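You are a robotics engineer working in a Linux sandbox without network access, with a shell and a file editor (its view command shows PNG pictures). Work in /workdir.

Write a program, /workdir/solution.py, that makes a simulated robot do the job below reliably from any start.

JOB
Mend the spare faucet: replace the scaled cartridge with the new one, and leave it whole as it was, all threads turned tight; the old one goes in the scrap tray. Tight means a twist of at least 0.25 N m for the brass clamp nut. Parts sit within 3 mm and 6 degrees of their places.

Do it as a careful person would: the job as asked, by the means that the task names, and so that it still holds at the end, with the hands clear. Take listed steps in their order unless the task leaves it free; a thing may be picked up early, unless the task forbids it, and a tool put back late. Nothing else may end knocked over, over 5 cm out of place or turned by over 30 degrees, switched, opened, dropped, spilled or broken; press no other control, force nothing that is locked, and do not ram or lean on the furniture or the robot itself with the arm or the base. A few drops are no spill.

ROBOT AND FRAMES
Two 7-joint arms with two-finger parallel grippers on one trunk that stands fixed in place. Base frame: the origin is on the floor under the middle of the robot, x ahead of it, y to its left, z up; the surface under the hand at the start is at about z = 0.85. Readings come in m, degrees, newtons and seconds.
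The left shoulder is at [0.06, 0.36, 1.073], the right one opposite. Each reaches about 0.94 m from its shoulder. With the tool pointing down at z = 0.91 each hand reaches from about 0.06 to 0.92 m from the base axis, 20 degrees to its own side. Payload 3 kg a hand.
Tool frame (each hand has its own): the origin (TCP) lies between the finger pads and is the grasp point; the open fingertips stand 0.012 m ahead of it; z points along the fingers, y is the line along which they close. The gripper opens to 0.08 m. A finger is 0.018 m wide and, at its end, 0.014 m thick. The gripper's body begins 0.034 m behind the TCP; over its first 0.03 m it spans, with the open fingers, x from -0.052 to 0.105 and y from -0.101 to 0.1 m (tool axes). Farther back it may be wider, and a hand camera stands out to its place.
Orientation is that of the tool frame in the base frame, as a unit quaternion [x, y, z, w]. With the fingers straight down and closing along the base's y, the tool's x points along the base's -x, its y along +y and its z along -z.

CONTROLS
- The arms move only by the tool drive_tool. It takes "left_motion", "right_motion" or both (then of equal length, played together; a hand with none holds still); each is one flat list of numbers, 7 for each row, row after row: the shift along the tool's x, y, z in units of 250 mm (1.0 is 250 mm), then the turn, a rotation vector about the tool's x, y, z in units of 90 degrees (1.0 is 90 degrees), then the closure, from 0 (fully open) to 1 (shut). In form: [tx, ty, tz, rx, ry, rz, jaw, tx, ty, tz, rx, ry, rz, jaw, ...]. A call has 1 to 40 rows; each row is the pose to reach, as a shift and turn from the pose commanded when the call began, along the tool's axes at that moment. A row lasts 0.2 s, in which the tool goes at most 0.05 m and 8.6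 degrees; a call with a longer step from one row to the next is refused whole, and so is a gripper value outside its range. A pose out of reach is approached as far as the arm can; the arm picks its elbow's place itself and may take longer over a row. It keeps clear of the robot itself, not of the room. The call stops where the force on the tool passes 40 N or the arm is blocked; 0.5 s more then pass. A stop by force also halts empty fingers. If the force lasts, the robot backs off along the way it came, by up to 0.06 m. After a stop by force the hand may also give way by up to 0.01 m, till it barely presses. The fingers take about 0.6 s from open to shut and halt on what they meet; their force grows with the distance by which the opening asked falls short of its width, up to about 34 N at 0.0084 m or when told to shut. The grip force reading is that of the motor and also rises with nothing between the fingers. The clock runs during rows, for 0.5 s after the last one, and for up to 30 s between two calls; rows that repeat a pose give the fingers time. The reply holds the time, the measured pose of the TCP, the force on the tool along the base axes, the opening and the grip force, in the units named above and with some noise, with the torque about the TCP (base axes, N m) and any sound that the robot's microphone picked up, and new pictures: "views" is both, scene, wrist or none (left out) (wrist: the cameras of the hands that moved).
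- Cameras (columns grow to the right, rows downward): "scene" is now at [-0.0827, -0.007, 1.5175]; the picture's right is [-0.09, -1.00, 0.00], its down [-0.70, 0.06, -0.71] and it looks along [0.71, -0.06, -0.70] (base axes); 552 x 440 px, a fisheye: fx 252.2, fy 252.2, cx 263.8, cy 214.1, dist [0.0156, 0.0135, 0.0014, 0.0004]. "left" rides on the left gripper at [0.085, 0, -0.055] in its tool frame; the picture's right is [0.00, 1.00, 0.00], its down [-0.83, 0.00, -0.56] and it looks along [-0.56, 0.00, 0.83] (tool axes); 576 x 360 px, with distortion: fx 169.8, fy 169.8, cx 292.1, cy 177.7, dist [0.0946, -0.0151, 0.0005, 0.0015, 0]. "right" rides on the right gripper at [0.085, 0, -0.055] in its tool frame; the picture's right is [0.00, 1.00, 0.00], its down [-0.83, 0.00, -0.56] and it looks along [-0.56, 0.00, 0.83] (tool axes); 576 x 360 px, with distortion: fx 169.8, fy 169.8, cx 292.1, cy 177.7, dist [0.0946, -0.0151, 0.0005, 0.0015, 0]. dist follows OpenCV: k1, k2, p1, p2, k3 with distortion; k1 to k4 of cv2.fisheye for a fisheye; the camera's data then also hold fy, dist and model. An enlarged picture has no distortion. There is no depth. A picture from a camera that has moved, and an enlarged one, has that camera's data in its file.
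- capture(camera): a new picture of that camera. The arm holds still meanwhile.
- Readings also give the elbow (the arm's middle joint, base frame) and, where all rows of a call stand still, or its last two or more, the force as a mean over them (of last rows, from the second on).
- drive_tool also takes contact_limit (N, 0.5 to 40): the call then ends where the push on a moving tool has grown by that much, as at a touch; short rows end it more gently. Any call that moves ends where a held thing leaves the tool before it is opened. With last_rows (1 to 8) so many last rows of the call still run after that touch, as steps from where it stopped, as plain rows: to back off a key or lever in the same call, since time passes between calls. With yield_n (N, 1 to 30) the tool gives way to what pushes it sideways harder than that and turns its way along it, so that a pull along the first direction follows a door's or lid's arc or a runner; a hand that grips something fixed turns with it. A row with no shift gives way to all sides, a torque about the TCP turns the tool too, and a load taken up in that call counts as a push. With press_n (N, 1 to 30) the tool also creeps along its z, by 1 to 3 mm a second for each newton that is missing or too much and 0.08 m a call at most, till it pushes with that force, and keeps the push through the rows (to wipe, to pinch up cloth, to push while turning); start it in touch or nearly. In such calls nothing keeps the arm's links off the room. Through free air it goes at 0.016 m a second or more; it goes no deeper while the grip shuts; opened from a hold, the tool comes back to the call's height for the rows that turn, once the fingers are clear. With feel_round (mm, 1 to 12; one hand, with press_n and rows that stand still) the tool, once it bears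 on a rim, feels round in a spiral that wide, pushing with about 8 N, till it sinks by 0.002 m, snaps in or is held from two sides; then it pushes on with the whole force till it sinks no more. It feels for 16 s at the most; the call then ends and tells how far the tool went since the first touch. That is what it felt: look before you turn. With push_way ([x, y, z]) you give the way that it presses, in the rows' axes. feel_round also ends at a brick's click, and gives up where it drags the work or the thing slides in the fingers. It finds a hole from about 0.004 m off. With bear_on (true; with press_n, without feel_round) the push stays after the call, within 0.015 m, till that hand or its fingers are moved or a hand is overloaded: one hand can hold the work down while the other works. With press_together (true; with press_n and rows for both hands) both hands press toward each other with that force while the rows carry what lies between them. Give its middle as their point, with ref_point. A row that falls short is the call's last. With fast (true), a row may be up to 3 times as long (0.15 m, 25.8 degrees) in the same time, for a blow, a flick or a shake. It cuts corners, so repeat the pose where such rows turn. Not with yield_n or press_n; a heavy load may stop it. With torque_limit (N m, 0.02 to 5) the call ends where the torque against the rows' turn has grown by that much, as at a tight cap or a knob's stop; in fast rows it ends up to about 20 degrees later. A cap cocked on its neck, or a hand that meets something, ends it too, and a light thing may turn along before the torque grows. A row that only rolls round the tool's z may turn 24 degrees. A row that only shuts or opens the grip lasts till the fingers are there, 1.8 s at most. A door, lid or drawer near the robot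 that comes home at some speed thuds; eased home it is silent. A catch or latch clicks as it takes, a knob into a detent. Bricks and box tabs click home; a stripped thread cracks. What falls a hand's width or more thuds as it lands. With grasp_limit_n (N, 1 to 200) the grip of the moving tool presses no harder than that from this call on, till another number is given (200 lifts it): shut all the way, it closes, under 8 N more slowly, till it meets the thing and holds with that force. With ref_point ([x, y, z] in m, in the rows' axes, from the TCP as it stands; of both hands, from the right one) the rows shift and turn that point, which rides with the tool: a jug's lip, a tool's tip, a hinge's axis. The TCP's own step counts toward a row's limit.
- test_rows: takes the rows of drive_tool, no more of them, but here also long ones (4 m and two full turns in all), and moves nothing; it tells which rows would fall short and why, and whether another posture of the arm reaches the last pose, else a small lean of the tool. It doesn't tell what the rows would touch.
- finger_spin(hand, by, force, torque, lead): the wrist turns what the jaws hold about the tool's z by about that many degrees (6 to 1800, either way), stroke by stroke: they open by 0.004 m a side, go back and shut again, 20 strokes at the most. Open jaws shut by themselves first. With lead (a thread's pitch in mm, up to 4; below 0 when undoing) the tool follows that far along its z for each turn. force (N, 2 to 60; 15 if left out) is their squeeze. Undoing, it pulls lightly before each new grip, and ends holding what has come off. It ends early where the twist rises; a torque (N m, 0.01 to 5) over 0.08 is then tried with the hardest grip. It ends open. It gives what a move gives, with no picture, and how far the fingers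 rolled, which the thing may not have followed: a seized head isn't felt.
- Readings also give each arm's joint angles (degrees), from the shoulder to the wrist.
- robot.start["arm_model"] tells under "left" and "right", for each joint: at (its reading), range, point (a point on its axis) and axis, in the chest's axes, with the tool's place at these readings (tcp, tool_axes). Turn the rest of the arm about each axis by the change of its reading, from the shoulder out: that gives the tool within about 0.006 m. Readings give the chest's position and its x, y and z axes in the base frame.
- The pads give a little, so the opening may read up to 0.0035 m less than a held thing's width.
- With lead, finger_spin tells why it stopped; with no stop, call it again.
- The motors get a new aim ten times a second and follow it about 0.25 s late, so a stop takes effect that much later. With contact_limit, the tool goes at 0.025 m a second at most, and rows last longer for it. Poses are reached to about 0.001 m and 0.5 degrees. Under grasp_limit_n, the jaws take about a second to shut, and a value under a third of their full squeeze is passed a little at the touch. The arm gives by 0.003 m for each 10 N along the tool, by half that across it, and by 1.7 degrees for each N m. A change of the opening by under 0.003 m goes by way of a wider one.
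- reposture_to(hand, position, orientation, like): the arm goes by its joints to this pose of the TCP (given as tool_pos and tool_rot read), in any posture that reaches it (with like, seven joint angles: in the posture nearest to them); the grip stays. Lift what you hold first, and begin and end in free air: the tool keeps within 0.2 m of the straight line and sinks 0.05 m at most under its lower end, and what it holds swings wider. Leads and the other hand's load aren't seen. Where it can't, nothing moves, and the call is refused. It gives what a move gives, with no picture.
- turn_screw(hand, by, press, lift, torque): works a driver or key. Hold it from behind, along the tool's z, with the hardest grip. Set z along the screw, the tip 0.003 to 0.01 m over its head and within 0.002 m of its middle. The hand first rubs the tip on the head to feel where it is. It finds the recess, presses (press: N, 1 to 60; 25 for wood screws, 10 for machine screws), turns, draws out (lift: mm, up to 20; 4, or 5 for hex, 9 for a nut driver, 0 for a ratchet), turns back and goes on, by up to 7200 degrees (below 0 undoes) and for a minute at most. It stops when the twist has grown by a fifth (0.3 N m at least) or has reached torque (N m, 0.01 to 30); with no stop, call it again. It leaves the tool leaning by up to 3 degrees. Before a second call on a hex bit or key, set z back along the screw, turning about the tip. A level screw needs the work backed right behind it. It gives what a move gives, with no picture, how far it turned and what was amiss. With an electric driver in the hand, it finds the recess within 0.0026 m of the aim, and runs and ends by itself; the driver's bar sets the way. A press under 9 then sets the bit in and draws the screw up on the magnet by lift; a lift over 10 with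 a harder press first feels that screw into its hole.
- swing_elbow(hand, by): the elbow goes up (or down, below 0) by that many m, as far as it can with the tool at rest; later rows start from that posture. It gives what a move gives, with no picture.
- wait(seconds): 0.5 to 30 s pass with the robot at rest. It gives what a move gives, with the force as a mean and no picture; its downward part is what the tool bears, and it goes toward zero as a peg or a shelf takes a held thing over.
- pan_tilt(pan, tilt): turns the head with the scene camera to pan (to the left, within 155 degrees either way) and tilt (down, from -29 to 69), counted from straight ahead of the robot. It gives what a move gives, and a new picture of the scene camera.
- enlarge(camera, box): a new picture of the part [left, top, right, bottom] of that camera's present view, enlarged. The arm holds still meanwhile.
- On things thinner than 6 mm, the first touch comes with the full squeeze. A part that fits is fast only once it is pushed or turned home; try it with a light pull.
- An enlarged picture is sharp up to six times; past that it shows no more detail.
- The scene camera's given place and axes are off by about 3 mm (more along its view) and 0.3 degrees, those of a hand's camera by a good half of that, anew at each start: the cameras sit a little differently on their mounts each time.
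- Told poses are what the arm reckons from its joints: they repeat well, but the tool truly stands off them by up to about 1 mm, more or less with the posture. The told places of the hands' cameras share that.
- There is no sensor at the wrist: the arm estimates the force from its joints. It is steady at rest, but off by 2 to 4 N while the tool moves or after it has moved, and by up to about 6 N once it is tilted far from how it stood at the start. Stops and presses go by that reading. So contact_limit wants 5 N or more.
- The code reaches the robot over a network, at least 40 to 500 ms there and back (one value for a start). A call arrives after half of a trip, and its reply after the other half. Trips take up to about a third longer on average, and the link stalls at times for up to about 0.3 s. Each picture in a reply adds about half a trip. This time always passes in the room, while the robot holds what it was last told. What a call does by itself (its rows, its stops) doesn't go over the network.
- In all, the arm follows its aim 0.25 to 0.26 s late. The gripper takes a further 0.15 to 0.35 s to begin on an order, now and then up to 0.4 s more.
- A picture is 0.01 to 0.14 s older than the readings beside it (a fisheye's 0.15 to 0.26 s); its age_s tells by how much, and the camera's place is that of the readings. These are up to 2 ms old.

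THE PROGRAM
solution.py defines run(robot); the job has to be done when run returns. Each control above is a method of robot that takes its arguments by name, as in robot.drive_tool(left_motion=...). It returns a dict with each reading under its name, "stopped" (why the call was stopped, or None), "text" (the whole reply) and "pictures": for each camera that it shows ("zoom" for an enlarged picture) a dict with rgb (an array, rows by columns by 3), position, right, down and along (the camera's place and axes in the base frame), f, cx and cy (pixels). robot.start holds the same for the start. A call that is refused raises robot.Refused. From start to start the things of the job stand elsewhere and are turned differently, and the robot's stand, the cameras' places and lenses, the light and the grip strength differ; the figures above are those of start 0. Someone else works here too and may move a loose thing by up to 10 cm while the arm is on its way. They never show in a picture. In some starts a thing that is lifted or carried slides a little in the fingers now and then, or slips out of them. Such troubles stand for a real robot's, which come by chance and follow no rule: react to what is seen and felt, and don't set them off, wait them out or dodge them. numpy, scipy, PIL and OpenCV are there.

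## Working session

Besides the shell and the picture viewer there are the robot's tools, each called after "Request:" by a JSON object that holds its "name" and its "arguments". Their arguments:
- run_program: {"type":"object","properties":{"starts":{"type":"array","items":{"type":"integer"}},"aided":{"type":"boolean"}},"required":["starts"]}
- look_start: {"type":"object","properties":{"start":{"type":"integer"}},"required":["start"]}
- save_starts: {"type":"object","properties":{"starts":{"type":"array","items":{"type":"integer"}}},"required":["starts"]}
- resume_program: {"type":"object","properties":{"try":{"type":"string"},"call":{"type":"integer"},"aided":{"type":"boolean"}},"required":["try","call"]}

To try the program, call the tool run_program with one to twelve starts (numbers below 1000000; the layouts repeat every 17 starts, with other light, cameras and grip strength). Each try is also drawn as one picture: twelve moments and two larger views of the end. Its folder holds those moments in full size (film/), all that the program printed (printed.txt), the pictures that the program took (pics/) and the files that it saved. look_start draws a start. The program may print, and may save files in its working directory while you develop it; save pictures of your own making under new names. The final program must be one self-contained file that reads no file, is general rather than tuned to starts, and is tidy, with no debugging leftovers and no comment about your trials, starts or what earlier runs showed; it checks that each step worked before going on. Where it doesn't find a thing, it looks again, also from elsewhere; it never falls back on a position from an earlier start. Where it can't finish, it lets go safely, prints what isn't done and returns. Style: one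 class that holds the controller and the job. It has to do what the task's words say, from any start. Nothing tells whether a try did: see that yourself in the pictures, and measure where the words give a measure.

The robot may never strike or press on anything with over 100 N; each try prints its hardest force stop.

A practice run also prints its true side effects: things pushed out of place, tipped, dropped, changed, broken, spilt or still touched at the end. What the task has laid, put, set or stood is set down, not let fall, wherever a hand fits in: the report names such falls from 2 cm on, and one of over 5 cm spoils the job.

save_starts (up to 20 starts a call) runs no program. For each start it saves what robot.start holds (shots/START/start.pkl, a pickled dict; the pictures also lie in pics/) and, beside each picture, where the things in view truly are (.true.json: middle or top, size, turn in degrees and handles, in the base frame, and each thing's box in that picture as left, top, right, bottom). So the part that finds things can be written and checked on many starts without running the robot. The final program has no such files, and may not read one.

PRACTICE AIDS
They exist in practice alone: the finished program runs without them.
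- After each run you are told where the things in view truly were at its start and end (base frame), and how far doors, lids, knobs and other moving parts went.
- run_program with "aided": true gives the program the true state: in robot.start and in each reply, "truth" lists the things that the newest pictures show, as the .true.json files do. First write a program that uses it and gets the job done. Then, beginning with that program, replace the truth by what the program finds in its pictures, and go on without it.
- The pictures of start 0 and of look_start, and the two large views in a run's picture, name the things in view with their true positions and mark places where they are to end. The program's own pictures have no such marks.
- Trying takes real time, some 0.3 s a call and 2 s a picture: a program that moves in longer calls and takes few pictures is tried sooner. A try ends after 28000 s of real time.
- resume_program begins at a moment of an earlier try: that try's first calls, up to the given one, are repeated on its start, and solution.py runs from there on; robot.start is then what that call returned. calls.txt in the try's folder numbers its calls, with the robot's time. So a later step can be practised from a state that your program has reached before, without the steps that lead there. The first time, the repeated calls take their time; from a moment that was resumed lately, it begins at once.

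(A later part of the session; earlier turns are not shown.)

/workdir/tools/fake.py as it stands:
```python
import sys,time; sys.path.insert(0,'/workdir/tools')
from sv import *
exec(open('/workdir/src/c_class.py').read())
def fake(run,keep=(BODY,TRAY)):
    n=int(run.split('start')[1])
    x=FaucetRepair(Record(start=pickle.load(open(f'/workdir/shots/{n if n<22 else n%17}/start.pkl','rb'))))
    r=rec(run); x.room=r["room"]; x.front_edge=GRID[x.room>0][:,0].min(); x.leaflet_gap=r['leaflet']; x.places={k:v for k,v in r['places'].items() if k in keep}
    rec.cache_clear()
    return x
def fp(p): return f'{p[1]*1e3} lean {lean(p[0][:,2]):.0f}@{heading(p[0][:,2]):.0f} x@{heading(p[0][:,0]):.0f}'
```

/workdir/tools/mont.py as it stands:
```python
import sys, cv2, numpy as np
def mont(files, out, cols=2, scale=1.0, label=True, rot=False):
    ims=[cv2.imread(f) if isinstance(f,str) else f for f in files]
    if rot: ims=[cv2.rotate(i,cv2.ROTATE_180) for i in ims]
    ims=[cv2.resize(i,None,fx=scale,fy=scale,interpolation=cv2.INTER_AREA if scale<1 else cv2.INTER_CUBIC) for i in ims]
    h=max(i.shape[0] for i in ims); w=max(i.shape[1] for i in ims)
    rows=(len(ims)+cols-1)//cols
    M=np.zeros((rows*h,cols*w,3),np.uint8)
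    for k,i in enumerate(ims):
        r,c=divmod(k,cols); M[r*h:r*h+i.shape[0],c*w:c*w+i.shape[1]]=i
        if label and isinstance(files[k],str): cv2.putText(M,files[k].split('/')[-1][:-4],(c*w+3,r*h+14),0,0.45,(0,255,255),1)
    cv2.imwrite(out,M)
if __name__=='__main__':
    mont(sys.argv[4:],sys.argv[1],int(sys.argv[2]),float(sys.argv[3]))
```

Request:
{"name": "run_program", "arguments": {"starts": [300,301,302,303,304,305,306,307,308,309,310,311]}}

```text
start 300: the program ran to its end; ended at 509 s after 289 calls; force stops 0; side effects: none; picture: runs/031_start300/film.png
truly, at the start (base frame, m): faucet body middle [0.771, 0.221, 0.907], turned -84.0 degrees; cartridge middle [0.528, 0.361, 0.88], turned -80.0 degrees; chrome cover middle [0.767, 0.257, 0.975], turned -84.0 degrees; faucet lever middle [0.77, 0.226, 1.009], turned -84.0 degrees; spare scrap top [0.82, -0.09, 0.854], turned -90.0 degrees; side plate middle [0.625, -0.13, 0.86], turned -90.0 degrees; spares pad middle [0.59, 0.28, 0.853], turned -90.0 degrees; scrap tray middle [0.82, -0.09, 0.865], turned -90.0 degrees
truly, at the end (base frame, m): faucet body middle [0.769, 0.221, 0.907], turned -86.0 degrees; cartridge middle [0.766, 0.258, 0.977], turned -126.0 degrees; chrome cover middle [0.767, 0.258, 0.975], turned -90.0 degrees; faucet lever middle [0.768, 0.227, 1.009], turned -87.0 degrees; scaled cartridge middle [0.79, -0.089, 0.884], turned -171.0 degrees; spare scrap top [0.82, -0.09, 0.854], turned -90.0 degrees; spares pad middle [0.59, 0.28, 0.853], turned -90.0 degrees; dish rack middle [0.74, -0.53, 0.913], turned -90.0 degrees
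the clamp nut is no longer where it was; taking the step up again
The clamp nut took a twist of 0.57 N m.
The faucet is mended.

start 301: the program ran to its end; ended at 520 s after 252 calls; force stops 0; side effects: none; picture: runs/031_start301/film.png
truly, at the start (base frame, m): faucet body middle [0.567, 0.167, 0.907], turned -91.0 degrees; cartridge middle [0.426, 0.197, 0.886], turned -169.0 degrees; chrome cover middle [0.568, 0.203, 0.975], turned -91.0 degrees; faucet lever middle [0.568, 0.172, 1.009], turned -91.0 degrees; spare scrap top [0.62, -0.09, 0.854], turned -90.0 degrees; scrap tray middle [0.62, -0.09, 0.865], turned -90.0 degrees; side plate middle [0.425, -0.13, 0.86], turned -90.0 degrees; faucet leaflet middle [0.851, 0.076, 0.983], turned -85.0 degrees
truly, at the end (base frame, m): faucet body middle [0.568, 0.168, 0.907], turned -90.0 degrees; cartridge middle [0.568, 0.204, 0.977], turned 171.0 degrees; chrome cover middle [0.568, 0.204, 0.975], turned -143.0 degrees; faucet lever middle [0.568, 0.173, 1.009], turned -91.0 degrees; scaled cartridge middle [0.621, -0.09, 0.884], turned -140.0 degrees; spare scrap top [0.62, -0.09, 0.854], turned -90.0 degrees; dish rack middle [0.54, -0.53, 0.913], turned -90.0 degrees
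The clamp nut took a twist of 0.91 N m.
The faucet is mended.

start 302: the program ran to its end; ended at 774 s after 360 calls; force stops 0; side effects: none; picture: runs/031_start302/film.png
truly, at the start (base frame, m): faucet body middle [0.672, 0.083, 0.907], turned -93.0 degrees; cartridge middle [0.419, 0.01, 0.88], turned -131.0 degrees; chrome cover middle [0.674, 0.119, 0.975], turned -93.0 degrees; faucet lever middle [0.673, 0.088, 1.009], turned -93.0 degrees; spare scrap top [0.67, -0.24, 0.854], turned -90.0 degrees; side plate middle [0.475, -0.28, 0.86], turned -90.0 degrees; scrap tray middle [0.67, -0.24, 0.865], turned -90.0 degrees
truly, at the end (base frame, m): faucet body middle [0.67, 0.085, 0.907], turned -95.0 degrees; cartridge middle [0.674, 0.121, 0.977], turned -128.0 degrees; chrome cover middle [0.674, 0.121, 0.975], turned -76.0 degrees; faucet lever middle [0.671, 0.09, 1.009], turned -96.0 degrees; scaled cartridge middle [0.671, -0.238, 0.884], turned -135.0 degrees; spare scrap top [0.67, -0.24, 0.854], turned -90.0 degrees; side plate middle [0.475, -0.28, 0.86], turned -90.0 degrees; dish rack middle [0.59, -0.68, 0.913], turned -90.0 degrees
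the lever slipped out of the fingers; taking the step up again
the fingers met something on their way in; taking the step up again
The clamp nut took a twist of 0.67 N m.
the lever slipped out of the fingers; taking the step up again
The faucet is mended.

start 303: the program ran to its end; ended at 520 s after 276 calls; force stops 0; side effects: none; picture: runs/031_start303/film.png
truly, at the start (base frame, m): faucet body middle [0.638, 0.103, 0.907], turned -82.0 degrees; cartridge middle [0.465, 0.066, 0.88], turned 143.0 degrees; chrome cover middle [0.633, 0.139, 0.975], turned -82.0 degrees; faucet lever middle [0.637, 0.108, 1.009], turned -82.0 degrees; spare scrap top [0.67, -0.19, 0.854], turned -90.0 degrees; scrap tray middle [0.67, -0.19, 0.865], turned -90.0 degrees; side plate middle [0.475, -0.23, 0.86], turned -90.0 degrees; faucet leaflet middle [0.854, -0.083, 0.983], turned -87.0 degrees; spares pad middle [0.44, 0.18, 0.853], turned -90.0 degrees
truly, at the end (base frame, m): faucet body middle [0.637, 0.103, 0.907], turned -83.0 degrees; cartridge middle [0.632, 0.139, 0.977], turned 144.0 degrees; chrome cover middle [0.632, 0.139, 0.975], turned -84.0 degrees; faucet lever middle [0.636, 0.108, 1.009], turned -83.0 degrees; scaled cartridge middle [0.668, -0.191, 0.884], turned -125.0 degrees; spare scrap top [0.67, -0.19, 0.854], turned -90.0 degrees; dish rack middle [0.59, -0.63, 0.913], turned -90.0 degrees; side plate middle [0.475, -0.23, 0.86], turned -90.0 degrees
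The clamp nut took a twist of 0.76 N m.
The faucet is mended.

start 304: the program ran to its end; ended at 584 s after 299 calls; force stops 0; side effects: none; picture: runs/031_start304/film.png
truly, at the start (base frame, m): faucet body middle [0.628, 0.126, 0.907], turned -71.0 degrees; cartridge middle [0.432, 0.034, 0.88], turned 57.0 degrees; chrome cover middle [0.616, 0.161, 0.975], turned -71.0 degrees; faucet lever middle [0.626, 0.131, 1.009], turned -71.0 degrees; spare scrap top [0.67, -0.19, 0.854], turned -90.0 degrees; scrap tray middle [0.67, -0.19, 0.865], turned -90.0 degrees; side plate middle [0.475, -0.23, 0.86], turned -90.0 degrees; spares pad middle [0.44, 0.18, 0.853], turned -90.0 degrees; faucet leaflet middle [0.89, 0.037, 0.983], turned -80.0 degrees
truly, at the end (base frame, m): faucet body middle [0.628, 0.127, 0.907], turned -72.0 degrees; cartridge middle [0.617, 0.162, 0.977], turned 66.0 degrees; chrome cover middle [0.617, 0.162, 0.975], turned -98.0 degrees; faucet lever middle [0.627, 0.132, 1.009], turned -72.0 degrees; scaled cartridge middle [0.671, -0.187, 0.884], turned -109.0 degrees; spare scrap top [0.67, -0.19, 0.854], turned -90.0 degrees; dish rack middle [0.59, -0.63, 0.913], turned -90.0 degrees; side plate middle [0.475, -0.23, 0.86], turned -90.0 degrees
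the fingers did not close on the clamp nut; taking the step up again
The clamp nut took a twist of 0.58 N m.
The faucet is mended.

start 305: the program ran to its end; ended at 460 s after 278 calls; force stops 0; side effects: none; picture: runs/031_start305/film.png
truly, at the start (base frame, m): faucet body middle [0.6, 0.055, 0.907], turned -98.0 degrees; cartridge middle [0.406, 0.17, 0.886], turned -97.0 degrees; chrome cover middle [0.605, 0.092, 0.975], turned -98.0 degrees; faucet lever middle [0.601, 0.061, 1.009], turned -98.0 degrees; spare scrap top [0.67, -0.24, 0.854], turned -90.0 degrees; side plate middle [0.475, -0.28, 0.86], turned -90.0 degrees; scrap tray middle [0.67, -0.24, 0.865], turned -90.0 degrees; spares pad middle [0.43, 0.146, 0.853], turned -92.0 degrees; faucet leaflet middle [0.882, -0.098, 0.983], turned -98.0 degrees
truly, at the end (base frame, m): faucet body middle [0.598, 0.056, 0.907], turned -101.0 degrees; cartridge middle [0.605, 0.091, 0.977], turned -113.0 degrees; chrome cover middle [0.605, 0.092, 0.975], turned -112.0 degrees; faucet lever middle [0.599, 0.061, 1.009], turned -100.0 degrees; scaled cartridge middle [0.668, -0.244, 0.884], turned -54.0 degrees; spare scrap top [0.67, -0.24, 0.854], turned -90.0 degrees; side plate middle [0.475, -0.28, 0.86], turned -90.0 degrees; dish rack middle [0.59, -0.68, 0.913], turned -90.0 degrees
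The clamp nut took a twist of 0.70 N m.
The faucet is mended.

start 306: the program ran to its end; ended at 532 s after 303 calls; force stops 0; side effects: none; picture: runs/031_start306/film.png
truly, at the start (base frame, m): faucet body middle [0.704, 0.053, 0.907], turned -93.0 degrees; cartridge middle [0.46, 0.059, 0.862], turned -74.0 degrees; chrome cover middle [0.706, 0.09, 0.975], turned -93.0 degrees; faucet lever middle [0.704, 0.059, 1.009], turned -93.0 degrees; spare scrap top [0.77, -0.24, 0.854], turned -90.0 degrees; scrap tray middle [0.77, -0.24, 0.865], turned -90.0 degrees; spares pad middle [0.536, 0.127, 0.853], turned -75.0 degrees; side plate middle [0.575, -0.28, 0.86], turned -90.0 degrees; faucet leaflet middle [0.992, -0.038, 0.983], turned -100.0 degrees
truly, at the end (base frame, m): faucet body middle [0.703, 0.054, 0.907], turned -94.0 degrees; cartridge middle [0.705, 0.091, 0.977], turned 86.0 degrees; chrome cover middle [0.705, 0.09, 0.975], turned -106.0 degrees; faucet lever middle [0.704, 0.059, 1.009], turned -93.0 degrees; scaled cartridge middle [0.769, -0.242, 0.884], turned -130.0 degrees; spare scrap top [0.77, -0.24, 0.854], turned -90.0 degrees; side plate middle [0.575, -0.28, 0.86], turned -90.0 degrees
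The clamp nut took a twist of 0.65 N m.
The faucet is mended.

start 307: the program ran to its end; ended at 528 s after 271 calls; force stops 0; side effects: none; picture: runs/031_start307/film.png
truly, at the start (base frame, m): faucet body middle [0.749, 0.098, 0.907], turned -72.0 degrees; cartridge middle [0.524, -0.013, 0.88], turned 89.0 degrees; chrome cover middle [0.737, 0.133, 0.975], turned -72.0 degrees; faucet lever middle [0.747, 0.103, 1.009], turned -72.0 degrees; spare scrap top [0.77, -0.24, 0.854], turned -90.0 degrees; spares pad middle [0.54, 0.13, 0.853], turned -90.0 degrees; side plate middle [0.575, -0.28, 0.86], turned -90.0 degrees; scrap tray middle [0.77, -0.24, 0.865], turned -90.0 degrees
truly, at the end (base frame, m): faucet body middle [0.748, 0.098, 0.907], turned -73.0 degrees; cartridge middle [0.737, 0.133, 0.977], turned 109.0 degrees; chrome cover middle [0.737, 0.133, 0.975], turned -98.0 degrees; faucet lever middle [0.746, 0.103, 1.009], turned -72.0 degrees; scaled cartridge middle [0.769, -0.241, 0.884], turned -121.0 degrees; spare scrap top [0.77, -0.24, 0.854], turned -90.0 degrees; side plate middle [0.575, -0.28, 0.86], turned -90.0 degrees
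The clamp nut took a twist of 0.69 N m.
The faucet is mended.

start 308: the program ran to its end; ended at 518 s after 278 calls; force stops 0; side effects: none; picture: runs/031_start308/film.png
truly, at the start (base frame, m): faucet body middle [0.616, 0.058, 0.907], turned -105.0 degrees; cartridge middle [0.472, -0.066, 0.88], turned -41.0 degrees; chrome cover middle [0.626, 0.093, 0.975], turned -105.0 degrees; faucet lever middle [0.618, 0.063, 1.009], turned -105.0 degrees; spare scrap top [0.67, -0.24, 0.854], turned -90.0 degrees; spares pad middle [0.44, 0.13, 0.853], turned -90.0 degrees; scrap tray middle [0.67, -0.24, 0.865], turned -90.0 degrees; side plate middle [0.475, -0.28, 0.86], turned -90.0 degrees
truly, at the end (base frame, m): faucet body middle [0.616, 0.058, 0.907], turned -105.0 degrees; cartridge middle [0.625, 0.093, 0.977], turned -95.0 degrees; chrome cover middle [0.625, 0.093, 0.975], turned -92.0 degrees; faucet lever middle [0.617, 0.063, 1.009], turned -105.0 degrees; scaled cartridge middle [0.668, -0.242, 0.884], turned -132.0 degrees; spare scrap top [0.67, -0.24, 0.854], turned -90.0 degrees; side plate middle [0.475, -0.28, 0.86], turned -90.0 degrees; dish rack middle [0.59, -0.68, 0.913], turned -90.0 degrees
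The clamp nut took a twist of 0.65 N m.
The faucet is mended.

start 309: the program ran to its end; ended at 517 s after 275 calls; force stops 0; side effects: none; picture: runs/031_start309/film.png
truly, at the start (base frame, m): faucet body middle [0.654, 0.175, 0.907], turned -96.0 degrees; cartridge middle [0.524, 0.14, 0.88], turned -133.0 degrees; chrome cover middle [0.658, 0.212, 0.975], turned -96.0 degrees; faucet lever middle [0.655, 0.18, 1.009], turned -96.0 degrees; spare scrap top [0.67, -0.14, 0.854], turned -90.0 degrees; spares pad middle [0.44, 0.23, 0.853], turned -90.0 degrees; scrap tray middle [0.67, -0.14, 0.865], turned -90.0 degrees; faucet leaflet middle [0.857, 0.045, 0.983], turned -88.0 degrees; side plate middle [0.475, -0.18, 0.86], turned -90.0 degrees
truly, at the end (base frame, m): faucet body middle [0.654, 0.175, 0.907], turned -95.0 degrees; cartridge middle [0.657, 0.212, 0.977], turned -145.0 degrees; chrome cover middle [0.657, 0.212, 0.975], turned -87.0 degrees; faucet lever middle [0.654, 0.181, 1.009], turned -96.0 degrees; scaled cartridge middle [0.66, -0.126, 0.884], turned -146.0 degrees; spare scrap top [0.67, -0.14, 0.854], turned -90.0 degrees; dish rack middle [0.59, -0.58, 0.913], turned -90.0 degrees; spares pad middle [0.44, 0.23, 0.853], turned -90.0 degrees; side plate middle [0.475, -0.18, 0.86], turned -90.0 degrees
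The clamp nut took a twist of 0.82 N m.
the chrome cover slipped out of the fingers; taking the step up again
The faucet is mended.

start 310: the program ran to its end; ended at 637 s after 213 calls; force stops 0; side effects: none; picture: runs/031_start310/film.png
truly, at the start (base frame, m): faucet body middle [0.667, 0.113, 0.907], turned -91.0 degrees; cartridge middle [0.56, 0.058, 0.88], turned 89.0 degrees; chrome cover middle [0.668, 0.15, 0.975], turned -91.0 degrees; faucet lever middle [0.667, 0.118, 1.009], turned -91.0 degrees; spare scrap top [0.72, -0.14, 0.854], turned -90.0 degrees; spares pad middle [0.49, 0.23, 0.853], turned -90.0 degrees; side plate middle [0.525, -0.18, 0.86], turned -90.0 degrees; scrap tray middle [0.72, -0.14, 0.865], turned -90.0 degrees
truly, at the end (base frame, m): faucet body middle [0.667, 0.113, 0.907], turned -91.0 degrees; cartridge middle [0.56, 0.058, 0.88], turned 89.0 degrees; chrome cover middle [0.668, 0.15, 0.975], turned -91.0 degrees; faucet lever middle [0.633, 0.062, 0.887], turned -92.0 degrees; scaled cartridge middle [0.668, 0.15, 0.977], turned -91.0 degrees; spare scrap top [0.72, -0.14, 0.854], turned -90.0 degrees; dish rack middle [0.64, -0.58, 0.913], turned -90.0 degrees; spares pad middle [0.49, 0.23, 0.853], turned -90.0 degrees; side plate middle [0.525, -0.18, 0.86], turned -90.0 degrees
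the lever slipped out of the fingers; taking the step up again
no hand could get at the lever; taking the step up again
no hand could get at the lever; taking the step up again
no hand could get at the lever; taking the step up again
no hand could get at the lever; taking the step up again
no hand could get at the lever; taking the step up again
no hand could get at the lever; taking the step up again
no hand could get at the lever; taking the step up again
no hand could get at the lever; taking the step up again
no hand could get at the lever; taking the step up again
no hand could get at the lever; taking the step up again
no hand could get at the lever; taking the step up again
Stopped: too many attempts. Not done: take off the lever, take off the chrome cover, take off the clamp nut, scrap the scaled cartridge, fit the new cartridge, fit the clamp nut, fit the chrome cover, fit the lever

start 311: the program ran to its end; ended at 520 s after 274 calls; force stops 0; side effects: none; picture: runs/031_start311/film.png
truly, at the start (base frame, m): faucet body middle [0.734, 0.068, 0.907], turned -77.0 degrees; cartridge middle [0.587, -0.084, 0.88], turned 96.0 degrees; chrome cover middle [0.726, 0.103, 0.975], turned -77.0 degrees; faucet lever middle [0.732, 0.073, 1.009], turned -77.0 degrees; spare scrap top [0.77, -0.24, 0.854], turned -90.0 degrees; spares pad middle [0.54, 0.13, 0.853], turned -90.0 degrees; side plate middle [0.575, -0.28, 0.86], turned -90.0 degrees
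truly, at the end (base frame, m): faucet body middle [0.733, 0.068, 0.907], turned -77.0 degrees; cartridge middle [0.725, 0.103, 0.977], turned 116.0 degrees; chrome cover middle [0.725, 0.103, 0.975], turned -86.0 degrees; faucet lever middle [0.732, 0.073, 1.009], turned -77.0 degrees; scaled cartridge middle [0.769, -0.24, 0.884], turned -129.0 degrees; spare scrap top [0.77, -0.24, 0.854], turned -90.0 degrees; side plate middle [0.575, -0.28, 0.86], turned -90.0 degrees
The clamp nut took a twist of 0.64 N m.
The faucet is mended.
```

View /workdir/runs/031_start310/film.png

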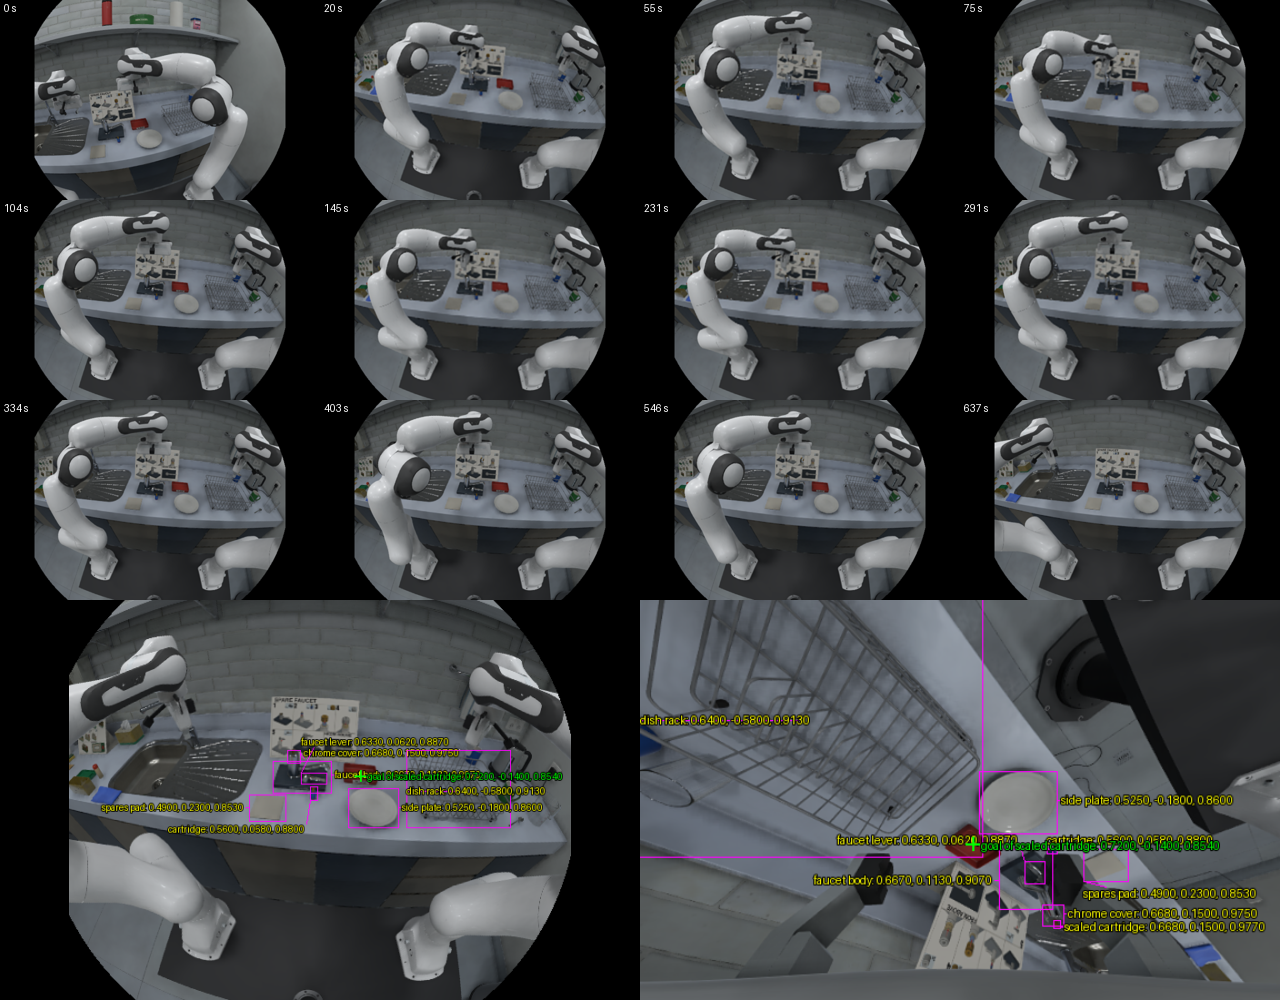

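```bash
cd /workdir; cp solution.py good_031.py.txt; cp -r src /tmp/src_031; cat tools/t_cases.py; ls runs/031_start310 runs/031_start310/pics | head -40; ls tools
```

```text
from fake import *
from multiprocessing import Pool
cv2.setNumThreads(1)
CS=pickle.load(open('/workdir/tools/cases.pkl','rb'))
def setup(c):
    n=int(c['run'].split('start')[1]); x=FaucetRepair(Record(start=pickle.load(open(f'/workdir/shots/{n%17}/start.pkl','rb'))))
    x.room=c['room']; x.front_edge=GRID[x.room>0][:,0].min(); x.leaflet_gap=c['leaflet']; x.places=dict(c['places']); x.shapes[BODY]=c['body']
    return x
def one(i):
    c=CS[i]; x=setup(c); name=c['name']; plan=x.plan_grasp(name,['left','right']); pose=x.places.pop(name)
    s=f"{i}:{name[:3]}{lean(pose[0][:,2]):.0f}"
    if not plan: return s+f" NONE {c['run']}@{c['t']}"
    h=plan.hand; x.aims[h]=plan.tool; x.openings[h]=0; x.readings[f'{h}_width']=plan.width or plan.opening-.02
    x.held={h:Record(name=name,width=plan.width,pose=chain(invert(plan.tool),pose))}
    res=[]; x.lower=lambda *a:res.append(a)
    try: x.set_down(h)
    except RuntimeError: res=[['NOROOM']]
    g='skew' if not plan.width else 'foot' if name==LEVER and abs(x.held[h].pose[0][1,0])>.9 else round(plan.width*1e3)
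    return s+f" {h[0]}{g} c{plan.cost:.0f} s{res[0][-1]}"
if __name__=='__main__':
    with Pool(2) as P: print(' | '.join(P.map(one,[i for i,c in enumerate(CS) if c['name'][:3] in sys.argv[1:]],1)))
runs/031_start310:
calls.txt
film
film.png
pics
printed.txt
solution.py

runs/031_start310/pics:
000_left.json
000_left.png
000_right.json
000_right.png
000_scene.json
000_scene.png
004_scene.json
004_scene.png
005_zoom.json
005_zoom.png
006_zoom.json
006_zoom.png
008_zoom.json
008_zoom.png
011_zoom.json
011_zoom.png
013_zoom.json
013_zoom.png
015_zoom.json
015_zoom.png
019_zoom.json
019_zoom.png
023_scene.json
023_scene.png
024_zoom.json
024_zoom.png
025_zoom.json
025_zoom.png
027_scene.json
027_scene.png
028_zoom.json
calls.py
cases.pkl
cases.py
data.py
ed.py
f.sh
fake.py
hl.sh
inj.py
lay.py
lg.sh
marks.py
mk.sh
mont.py
scenes.pkl
scenes.py
sh.py
slips.py
sv.py
t_cases.py
t_hunt.py
t_leaf.py
t_leaf2.py
t_lie.py
t_marks.py
t_mc.py
t_nb.py
t_relay.py
t_yaw.py
touch.py
unused.py
viz.py
```

```bash
cd /workdir; ls runs/031_start310/pics/*zoom.png | tail -6; cat tools/fake.py; cat tools/cases.py; cat tools/t_mc.py; cat tools/slips.py | head -30; sed -n 36,60p runs/031_start310/calls.txt | cut -c1-200
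```

```text
runs/031_start310/pics/233_zoom.png
runs/031_start310/pics/235_zoom.png
runs/031_start310/pics/239_zoom.png
runs/031_start310/pics/240_zoom.png
runs/031_start310/pics/242_zoom.png
runs/031_start310/pics/244_zoom.png
import sys,time; sys.path.insert(0,'/workdir/tools')
from sv import *
exec(open('/workdir/src/c_class.py').read())
def fake(run,keep=(BODY,TRAY)):
    n=int(run.split('start')[1])
    x=FaucetRepair(Record(start=pickle.load(open(f'/workdir/shots/{n if n<22 else n%17}/start.pkl','rb'))))
    r=rec(run); x.room=r["room"]; x.front_edge=GRID[x.room>0][:,0].min(); x.leaflet_gap=r['leaflet']; x.places={k:v for k,v in r['places'].items() if k in keep}
    rec.cache_clear()
    return x
def fp(p): return f'{p[1]*1e3} lean {lean(p[0][:,2]):.0f}@{heading(p[0][:,2]):.0f} x@{heading(p[0][:,0]):.0f}'
# cache every pose for which a grasp was planned after a hunt
from fake import *
import glob,re
names={}
for nm in SHAPES:
    s=build_shape(nm); names[(len(s.points),int(s.colours.sum()))]=nm
out=[]
for d in sorted(glob.glob('/workdir/runs/0[23][14678]_*/rec.pkl')):
    run=d.split('/')[-2]; r=rec(run); last=None; fresh=False
    for l in open(d.replace('rec.pkl','log.txt')):
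        if 'slipped out' in l: fresh=True; best=None
        m=re.search(r'hunt#(\d+) v\[(\d+), \d+\] (\S+)',l)
        if m and fresh and (best is None or float(m[3])>best[0]): best=(float(m[3]),int(m[1]),int(m[2]))
        if '< plan_grasp' in l and fresh and best and best[0]>.55:
            f=r['fits'][best[1]]; v=r['views'][best[2]]; fresh=False
            nm=names[(len(f['shape'].points),int(f['shape'].colours.sum()))]
            pl={k:p for k,p in r['places'].items() if k==TRAY}; body=None
            for s,p in v['screens'][1:]:
                k=names.get((len(s.points),int(s.colours.sum())),BODY); pl[k]=p
                if k==BODY: body=s
            pl[nm]=f['pose']
            out.append(dict(run=run,t=l.split()[0],name=nm,places=pl,body=body,room=r['room'].astype('f4'),leaflet=r['leaflet'].astype('f4')))
    rec.cache_clear()
print(len(out)); pickle.dump(out,open('/workdir/tools/cases.pkl','wb'))
from fake import *
from multiprocessing import Pool
np.set_printoptions(precision=0,suppress=True)
XS=[fake(f'017_start{n}') for n in (1,2,8,15,6,12)]
BELOW={LEVER:[OLD,NUT,COVER],COVER:[OLD,NUT],NUT:[OLD],NEW:[]}
def one(a):
    name,seed=a; rng=np.random.default_rng(seed); x=XS[seed%len(XS)]; x.set_mounted(BELOW[name]); sh=x.shapes[name]
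    for k in PARTS: x.places.pop(k,None)
    lies=[turn(LEFT,a) for a in (0,21,184)]+[turn(LEFT,6)@turn(AHEAD,a) for a in(-90,90)] if name==LEVER else [turn(LEFT,90)] if name==NEW else [np.eye(3),turn(LEFT,180),turn(LEFT,90)]
    while 1:
        R=turn(UP,rng.uniform(0,360))@lies[rng.integers(len(lies))]
        loc=np.array([rng.uniform(-.09,.12),-rng.uniform(0,.115),0]); on=loc[1]>-.07 and loc[0]>-.08
        spot=outward(x.places[BODY],loc)+UP*.025*on
        p=(R,spot-R@PARTS[name].middle*[1,1,0]-UP*(sh.points@R[2]).min())
        if distance_to(x.shapes[BODY],x.places[BODY],outward(p,np.vstack([sh.points,sh.spots]))).min()>0: break
    x.places[name]=p; t=time.process_time(); plan=x.plan_grasp(name,['left','right'])
    return plan and plan.cost,time.process_time()-t,fp(chain(invert(x.places[BODY]),p))
if __name__=='__main__':
  with Pool(2) as P:
    for name in (LEVER,COVER,NUT,NEW):
        rs=P.map(one,[(name,i) for i in range(int(sys.argv[1]))],1)
        print(name,'none',sum(r[0] is None for r in rs),'skew',sum((r[0] or 0)>260 for r in rs),'cpu',np.percentile([r[1] for r in rs],[50,100]))
        for i,r in enumerate(rs):
            if r[0] is None: print('   ',i,r[2])
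import sys,glob,re
for pat in sys.argv[1:]:
  for f in sorted(glob.glob(f'runs/{pat}_*/log.txt')):
    L=open(f).read().split('\n')
    for i,l in enumerate(L):
        if 'slipped out' in l and not l[:6].strip().replace('.','').isdigit() and not any('INJECT' in x for x in L[max(0,i-8):i]):
            name=l.split(' slipped')[0][4:]
            calls=[x for x in L[:i] if ' j [' in x]
            step=[x for x in L[:i] if re.search(r'> (pull_off|lower|insert|pick|screw_down|unscrew)',x)][-1]
            after=next((x for x in L[i:] if 'TRUE' in x and name in x),'')
            pos=lambda x:re.search(r'(\[[^\]]*\]) y',x).group(1)
            print(f.split('/')[1],calls[-1].split()[0],name,step.split()[2],pos(calls[-2]),'->',pos(calls[-1]),'|',after.split('TRUE')[-1].split(' z ')[0])
36 55.7 s enlarge
37 55.8 s enlarge
38 58.6 s drive_tool
39 58.7 s enlarge
40 63.6 s drive_tool
41 63.7 s enlarge
42 68.9 s drive_tool
43 68.9 s enlarge
44 70.6 s drive_tool
45 70.6 s enlarge
46 72.3 s drive_tool
47 74.6 s drive_tool
48 78.0 s drive_tool
49 79.6 s drive_tool
50 81.2 s drive_tool
51 83.2 s drive_tool
52 85.2 s drive_tool
53 85.3 s enlarge
54 86.9 s drive_tool
55 87.0 s enlarge
56 88.8 s drive_tool
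57 103.3 s drive_tool
58 104.4 s pan_tilt
59 104.5 s enlarge
60 104.6 s enlarge
```

```bash
cd /workdir; python3 tools/mont.py v/a.png 2 1 runs/031_start310/pics/242_zoom.png runs/031_start310/pics/244_zoom.png; python3 tools/slips.py 01[5-9] 02[0-9] | cut -c1-190
```

```text
015_start1 807.6 lever lower [493.4 -71.1 929.8] -> [ 587.    -9.1 1011. ] |  [627. -26. 864.] tilt 90 yaw 139.0
016_start15 62.0 lever lower [ 616.1  161.  1047.3] -> [ 589.5  129.6 1070. ] |  [561. 110. 878.] tilt 20 yaw 53.0
016_start2 420.9 lever insert [463.7  16.6 894.7] -> [ 559.6   64.3 1022. ] |  [491. -14. 863.] tilt 176 yaw -73.0
016_start5 208.9 scaled cartridge pick [500.1 244.6 911.4] -> [ 567.9  120.9 1021.2] |  [504. 288. 863.] tilt 90 yaw -3.0
016_start8 118.6 lever pull_off [ 566.6   42.2 1019. ] -> [ 565.9   42.3 1047.1] | 
017_start1 119.9 chrome cover lower [ 737.6  131.6 1053.3] -> [524.6 244.3 937.7] |  [576. 220. 867.] tilt 0 yaw -94.0
017_start15 111.4 chrome cover lower [ 615.3  159.8 1053.4] -> [561.7 -27.8 939.8] |  [ 593. -105.  874.] tilt 90 yaw -79.0
017_start5 403.8 chrome cover insert [523.2  16.5 902.1] -> [613.8  57.6 974.4] |  [616.  61. 871.] tilt 171 yaw -50.0
018_start10 824.5 new cartridge lower [676.7 371.6 881.3] -> [601.9 161.4 946.7] |  [604. 342. 849.] tilt 90 yaw -138.0
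018_start13 554.7 clamp nut pick [527.3 -78.  867.9] -> [527.2 -77.7 897.6] |  [528. -79. 864.] tilt 0 yaw 160.0
018_start14 538.4 clamp nut unscrew [632.9 139.3 979.9] -> [631.6 138.8 981.1] |  [662. 142. 977.] tilt 0 yaw -18.0
018_start4 204.3 lever lower [472.9  15.4 895.6] -> [511.7 111.7 931.5] |  [469. 106. 861.] tilt 21 yaw 159.0
018_start4 781.2 clamp nut insert [543.4 -22.4 898.7] -> [553.1  -9.2 937.1] |  [579. -18. 864.] tilt 0 yaw -42.0
018_start4 829.2 clamp nut insert [578.6 -18.9 897.6] -> [ 649.2  114.2 1032.8] |  [515.  57. 864.] tilt 180 yaw -140.0
018_start4 1235.0 lever insert [512.6 113.7 895.7] -> [ 563.5  124.8 1008.2] |  [305. -47.  13.] tilt 176 yaw -68.0
019_start14 1215.6 lever insert [542.2  49.2 895.7] -> [ 588.6   94.8 1006. ] |  [507.   0. 864.] tilt 90 yaw -84.0
019_start16 172.0 lever lower [452.8  27.7 931.9] -> [452.9  27.7 931.8] |  [386.  55. 866.] tilt 152 yaw -141.0
019_start8 652.8 scaled cartridge lower [556.9 -69.4 907.3] -> [506.7 -83.8 939. ] |  [524. -94. 863.] tilt 90 yaw -14.0
026_start204 86.2 new cartridge lower [457.5  58.3 897.1] -> [521.6 -32.2 952.5] |  [537.  20. 880.] tilt 0 yaw 179.0
026_start205 582.9 lever insert [633.6  26.5 895.3] -> [687.7  85.6 994.7] |  [642. -42. 863.] tilt 176 yaw -146.0
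026_start205 2343.5 lever pick [ 653.9 -132.   864.9] -> [ 653.9 -132.   895.1] |  [ 639. -103.  864.] tilt 90 yaw -101.0
027_start32 579.6 chrome cover lower [414.8 303.6 901.1] -> [497.7 131.1 940. ] |  [448. 234. 873.] tilt 0 yaw -142.0
027_start34 722.2 lever pick [ 517.8 -129.1  868. ] -> [ 518.3 -129.2  895.2] |  [ 548. -121.  864.] tilt 90 yaw -149.0
027_start34 2687.4 chrome cover pick [560.3  27.9 871.2] -> [560.1  28.  901.4] |  [560.  31. 867.] tilt 0 yaw -87.0
027_start37 1223.0 chrome cover lower [427.2  90.7 904. ] -> [422.7  89.7 947.8] |  [180.  13.  70.] tilt 90 yaw 174.0
028_start205 606.1 lever lower [631.   28.  930.6] -> [630.7  27.3 930.9] |  [581. -19. 866.] tilt 0 yaw 95.0
028_start32 614.4 lever insert [531.7 -30.5 902.8] -> [555.6  23.6 952.4] |  [547. -82. 863.] tilt 176 yaw -176.0
028_start32 1640.3 lever lower [586.  -22.  898.5] -> [586.2 -21.9 899.7] |  [620. -20. 863.] tilt 176 yaw -3.0
028_start32 1865.3 lever insert [ 615.5  160.5 1047.8] -> [ 615.5  160.5 1047.8] |  [735. 184. 863.] tilt 176 yaw 104.0
```

View /workdir/v/a.png

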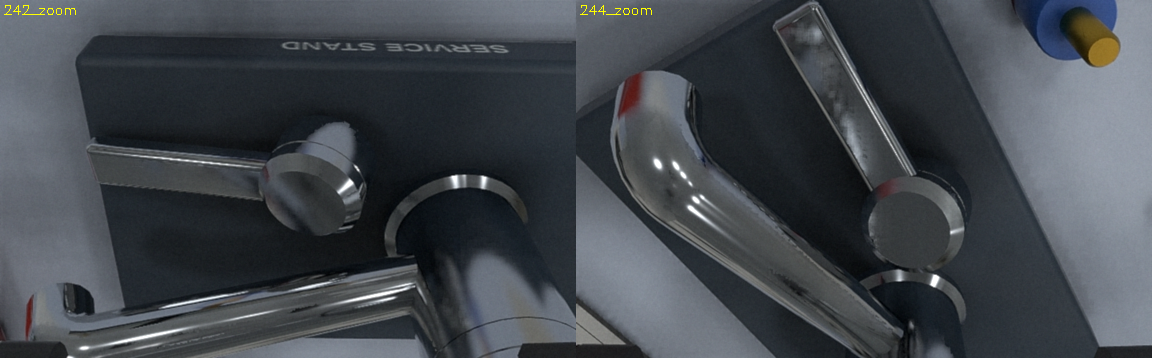

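```bash
cd /workdir/tools; time python3 t_mc.py 60 2>&1 | cut -c1-150
```

```text
lever none 0 skew 26 cpu [1. 4.]
chrome cover none 3 skew 4 cpu [0. 4.]
    4 [105. -25.  49.] lean 90@58 x@58
    11 [105.  -8.  60.] lean 180@145 x@-35
    51 [-47. -40.  49.] lean 90@52 x@52
clamp nut none 3 skew 13 cpu [1. 4.]
    11 [105.  -8.  54.] lean 180@145 x@-35
    21 [ 59. -10.  54.] lean 180@-6 x@174
    28 [71. -4. 25.] lean 0@0 x@25
new cartridge none 5 skew 31 cpu [1. 2.]
    16 [ 66. -20.  37.] lean 90@33 x@33
    25 [ 81. -41.  37.] lean 90@102 x@102
    31 [50. 23. 37.] lean 90@-85 x@-85
    41 [ 64. -42.  37.] lean 90@75 x@75
    43 [ 14. -46.  37.] lean 90@47 x@47
real	2m22.771s
user	4m36.945s
sys	0m0.328s
```

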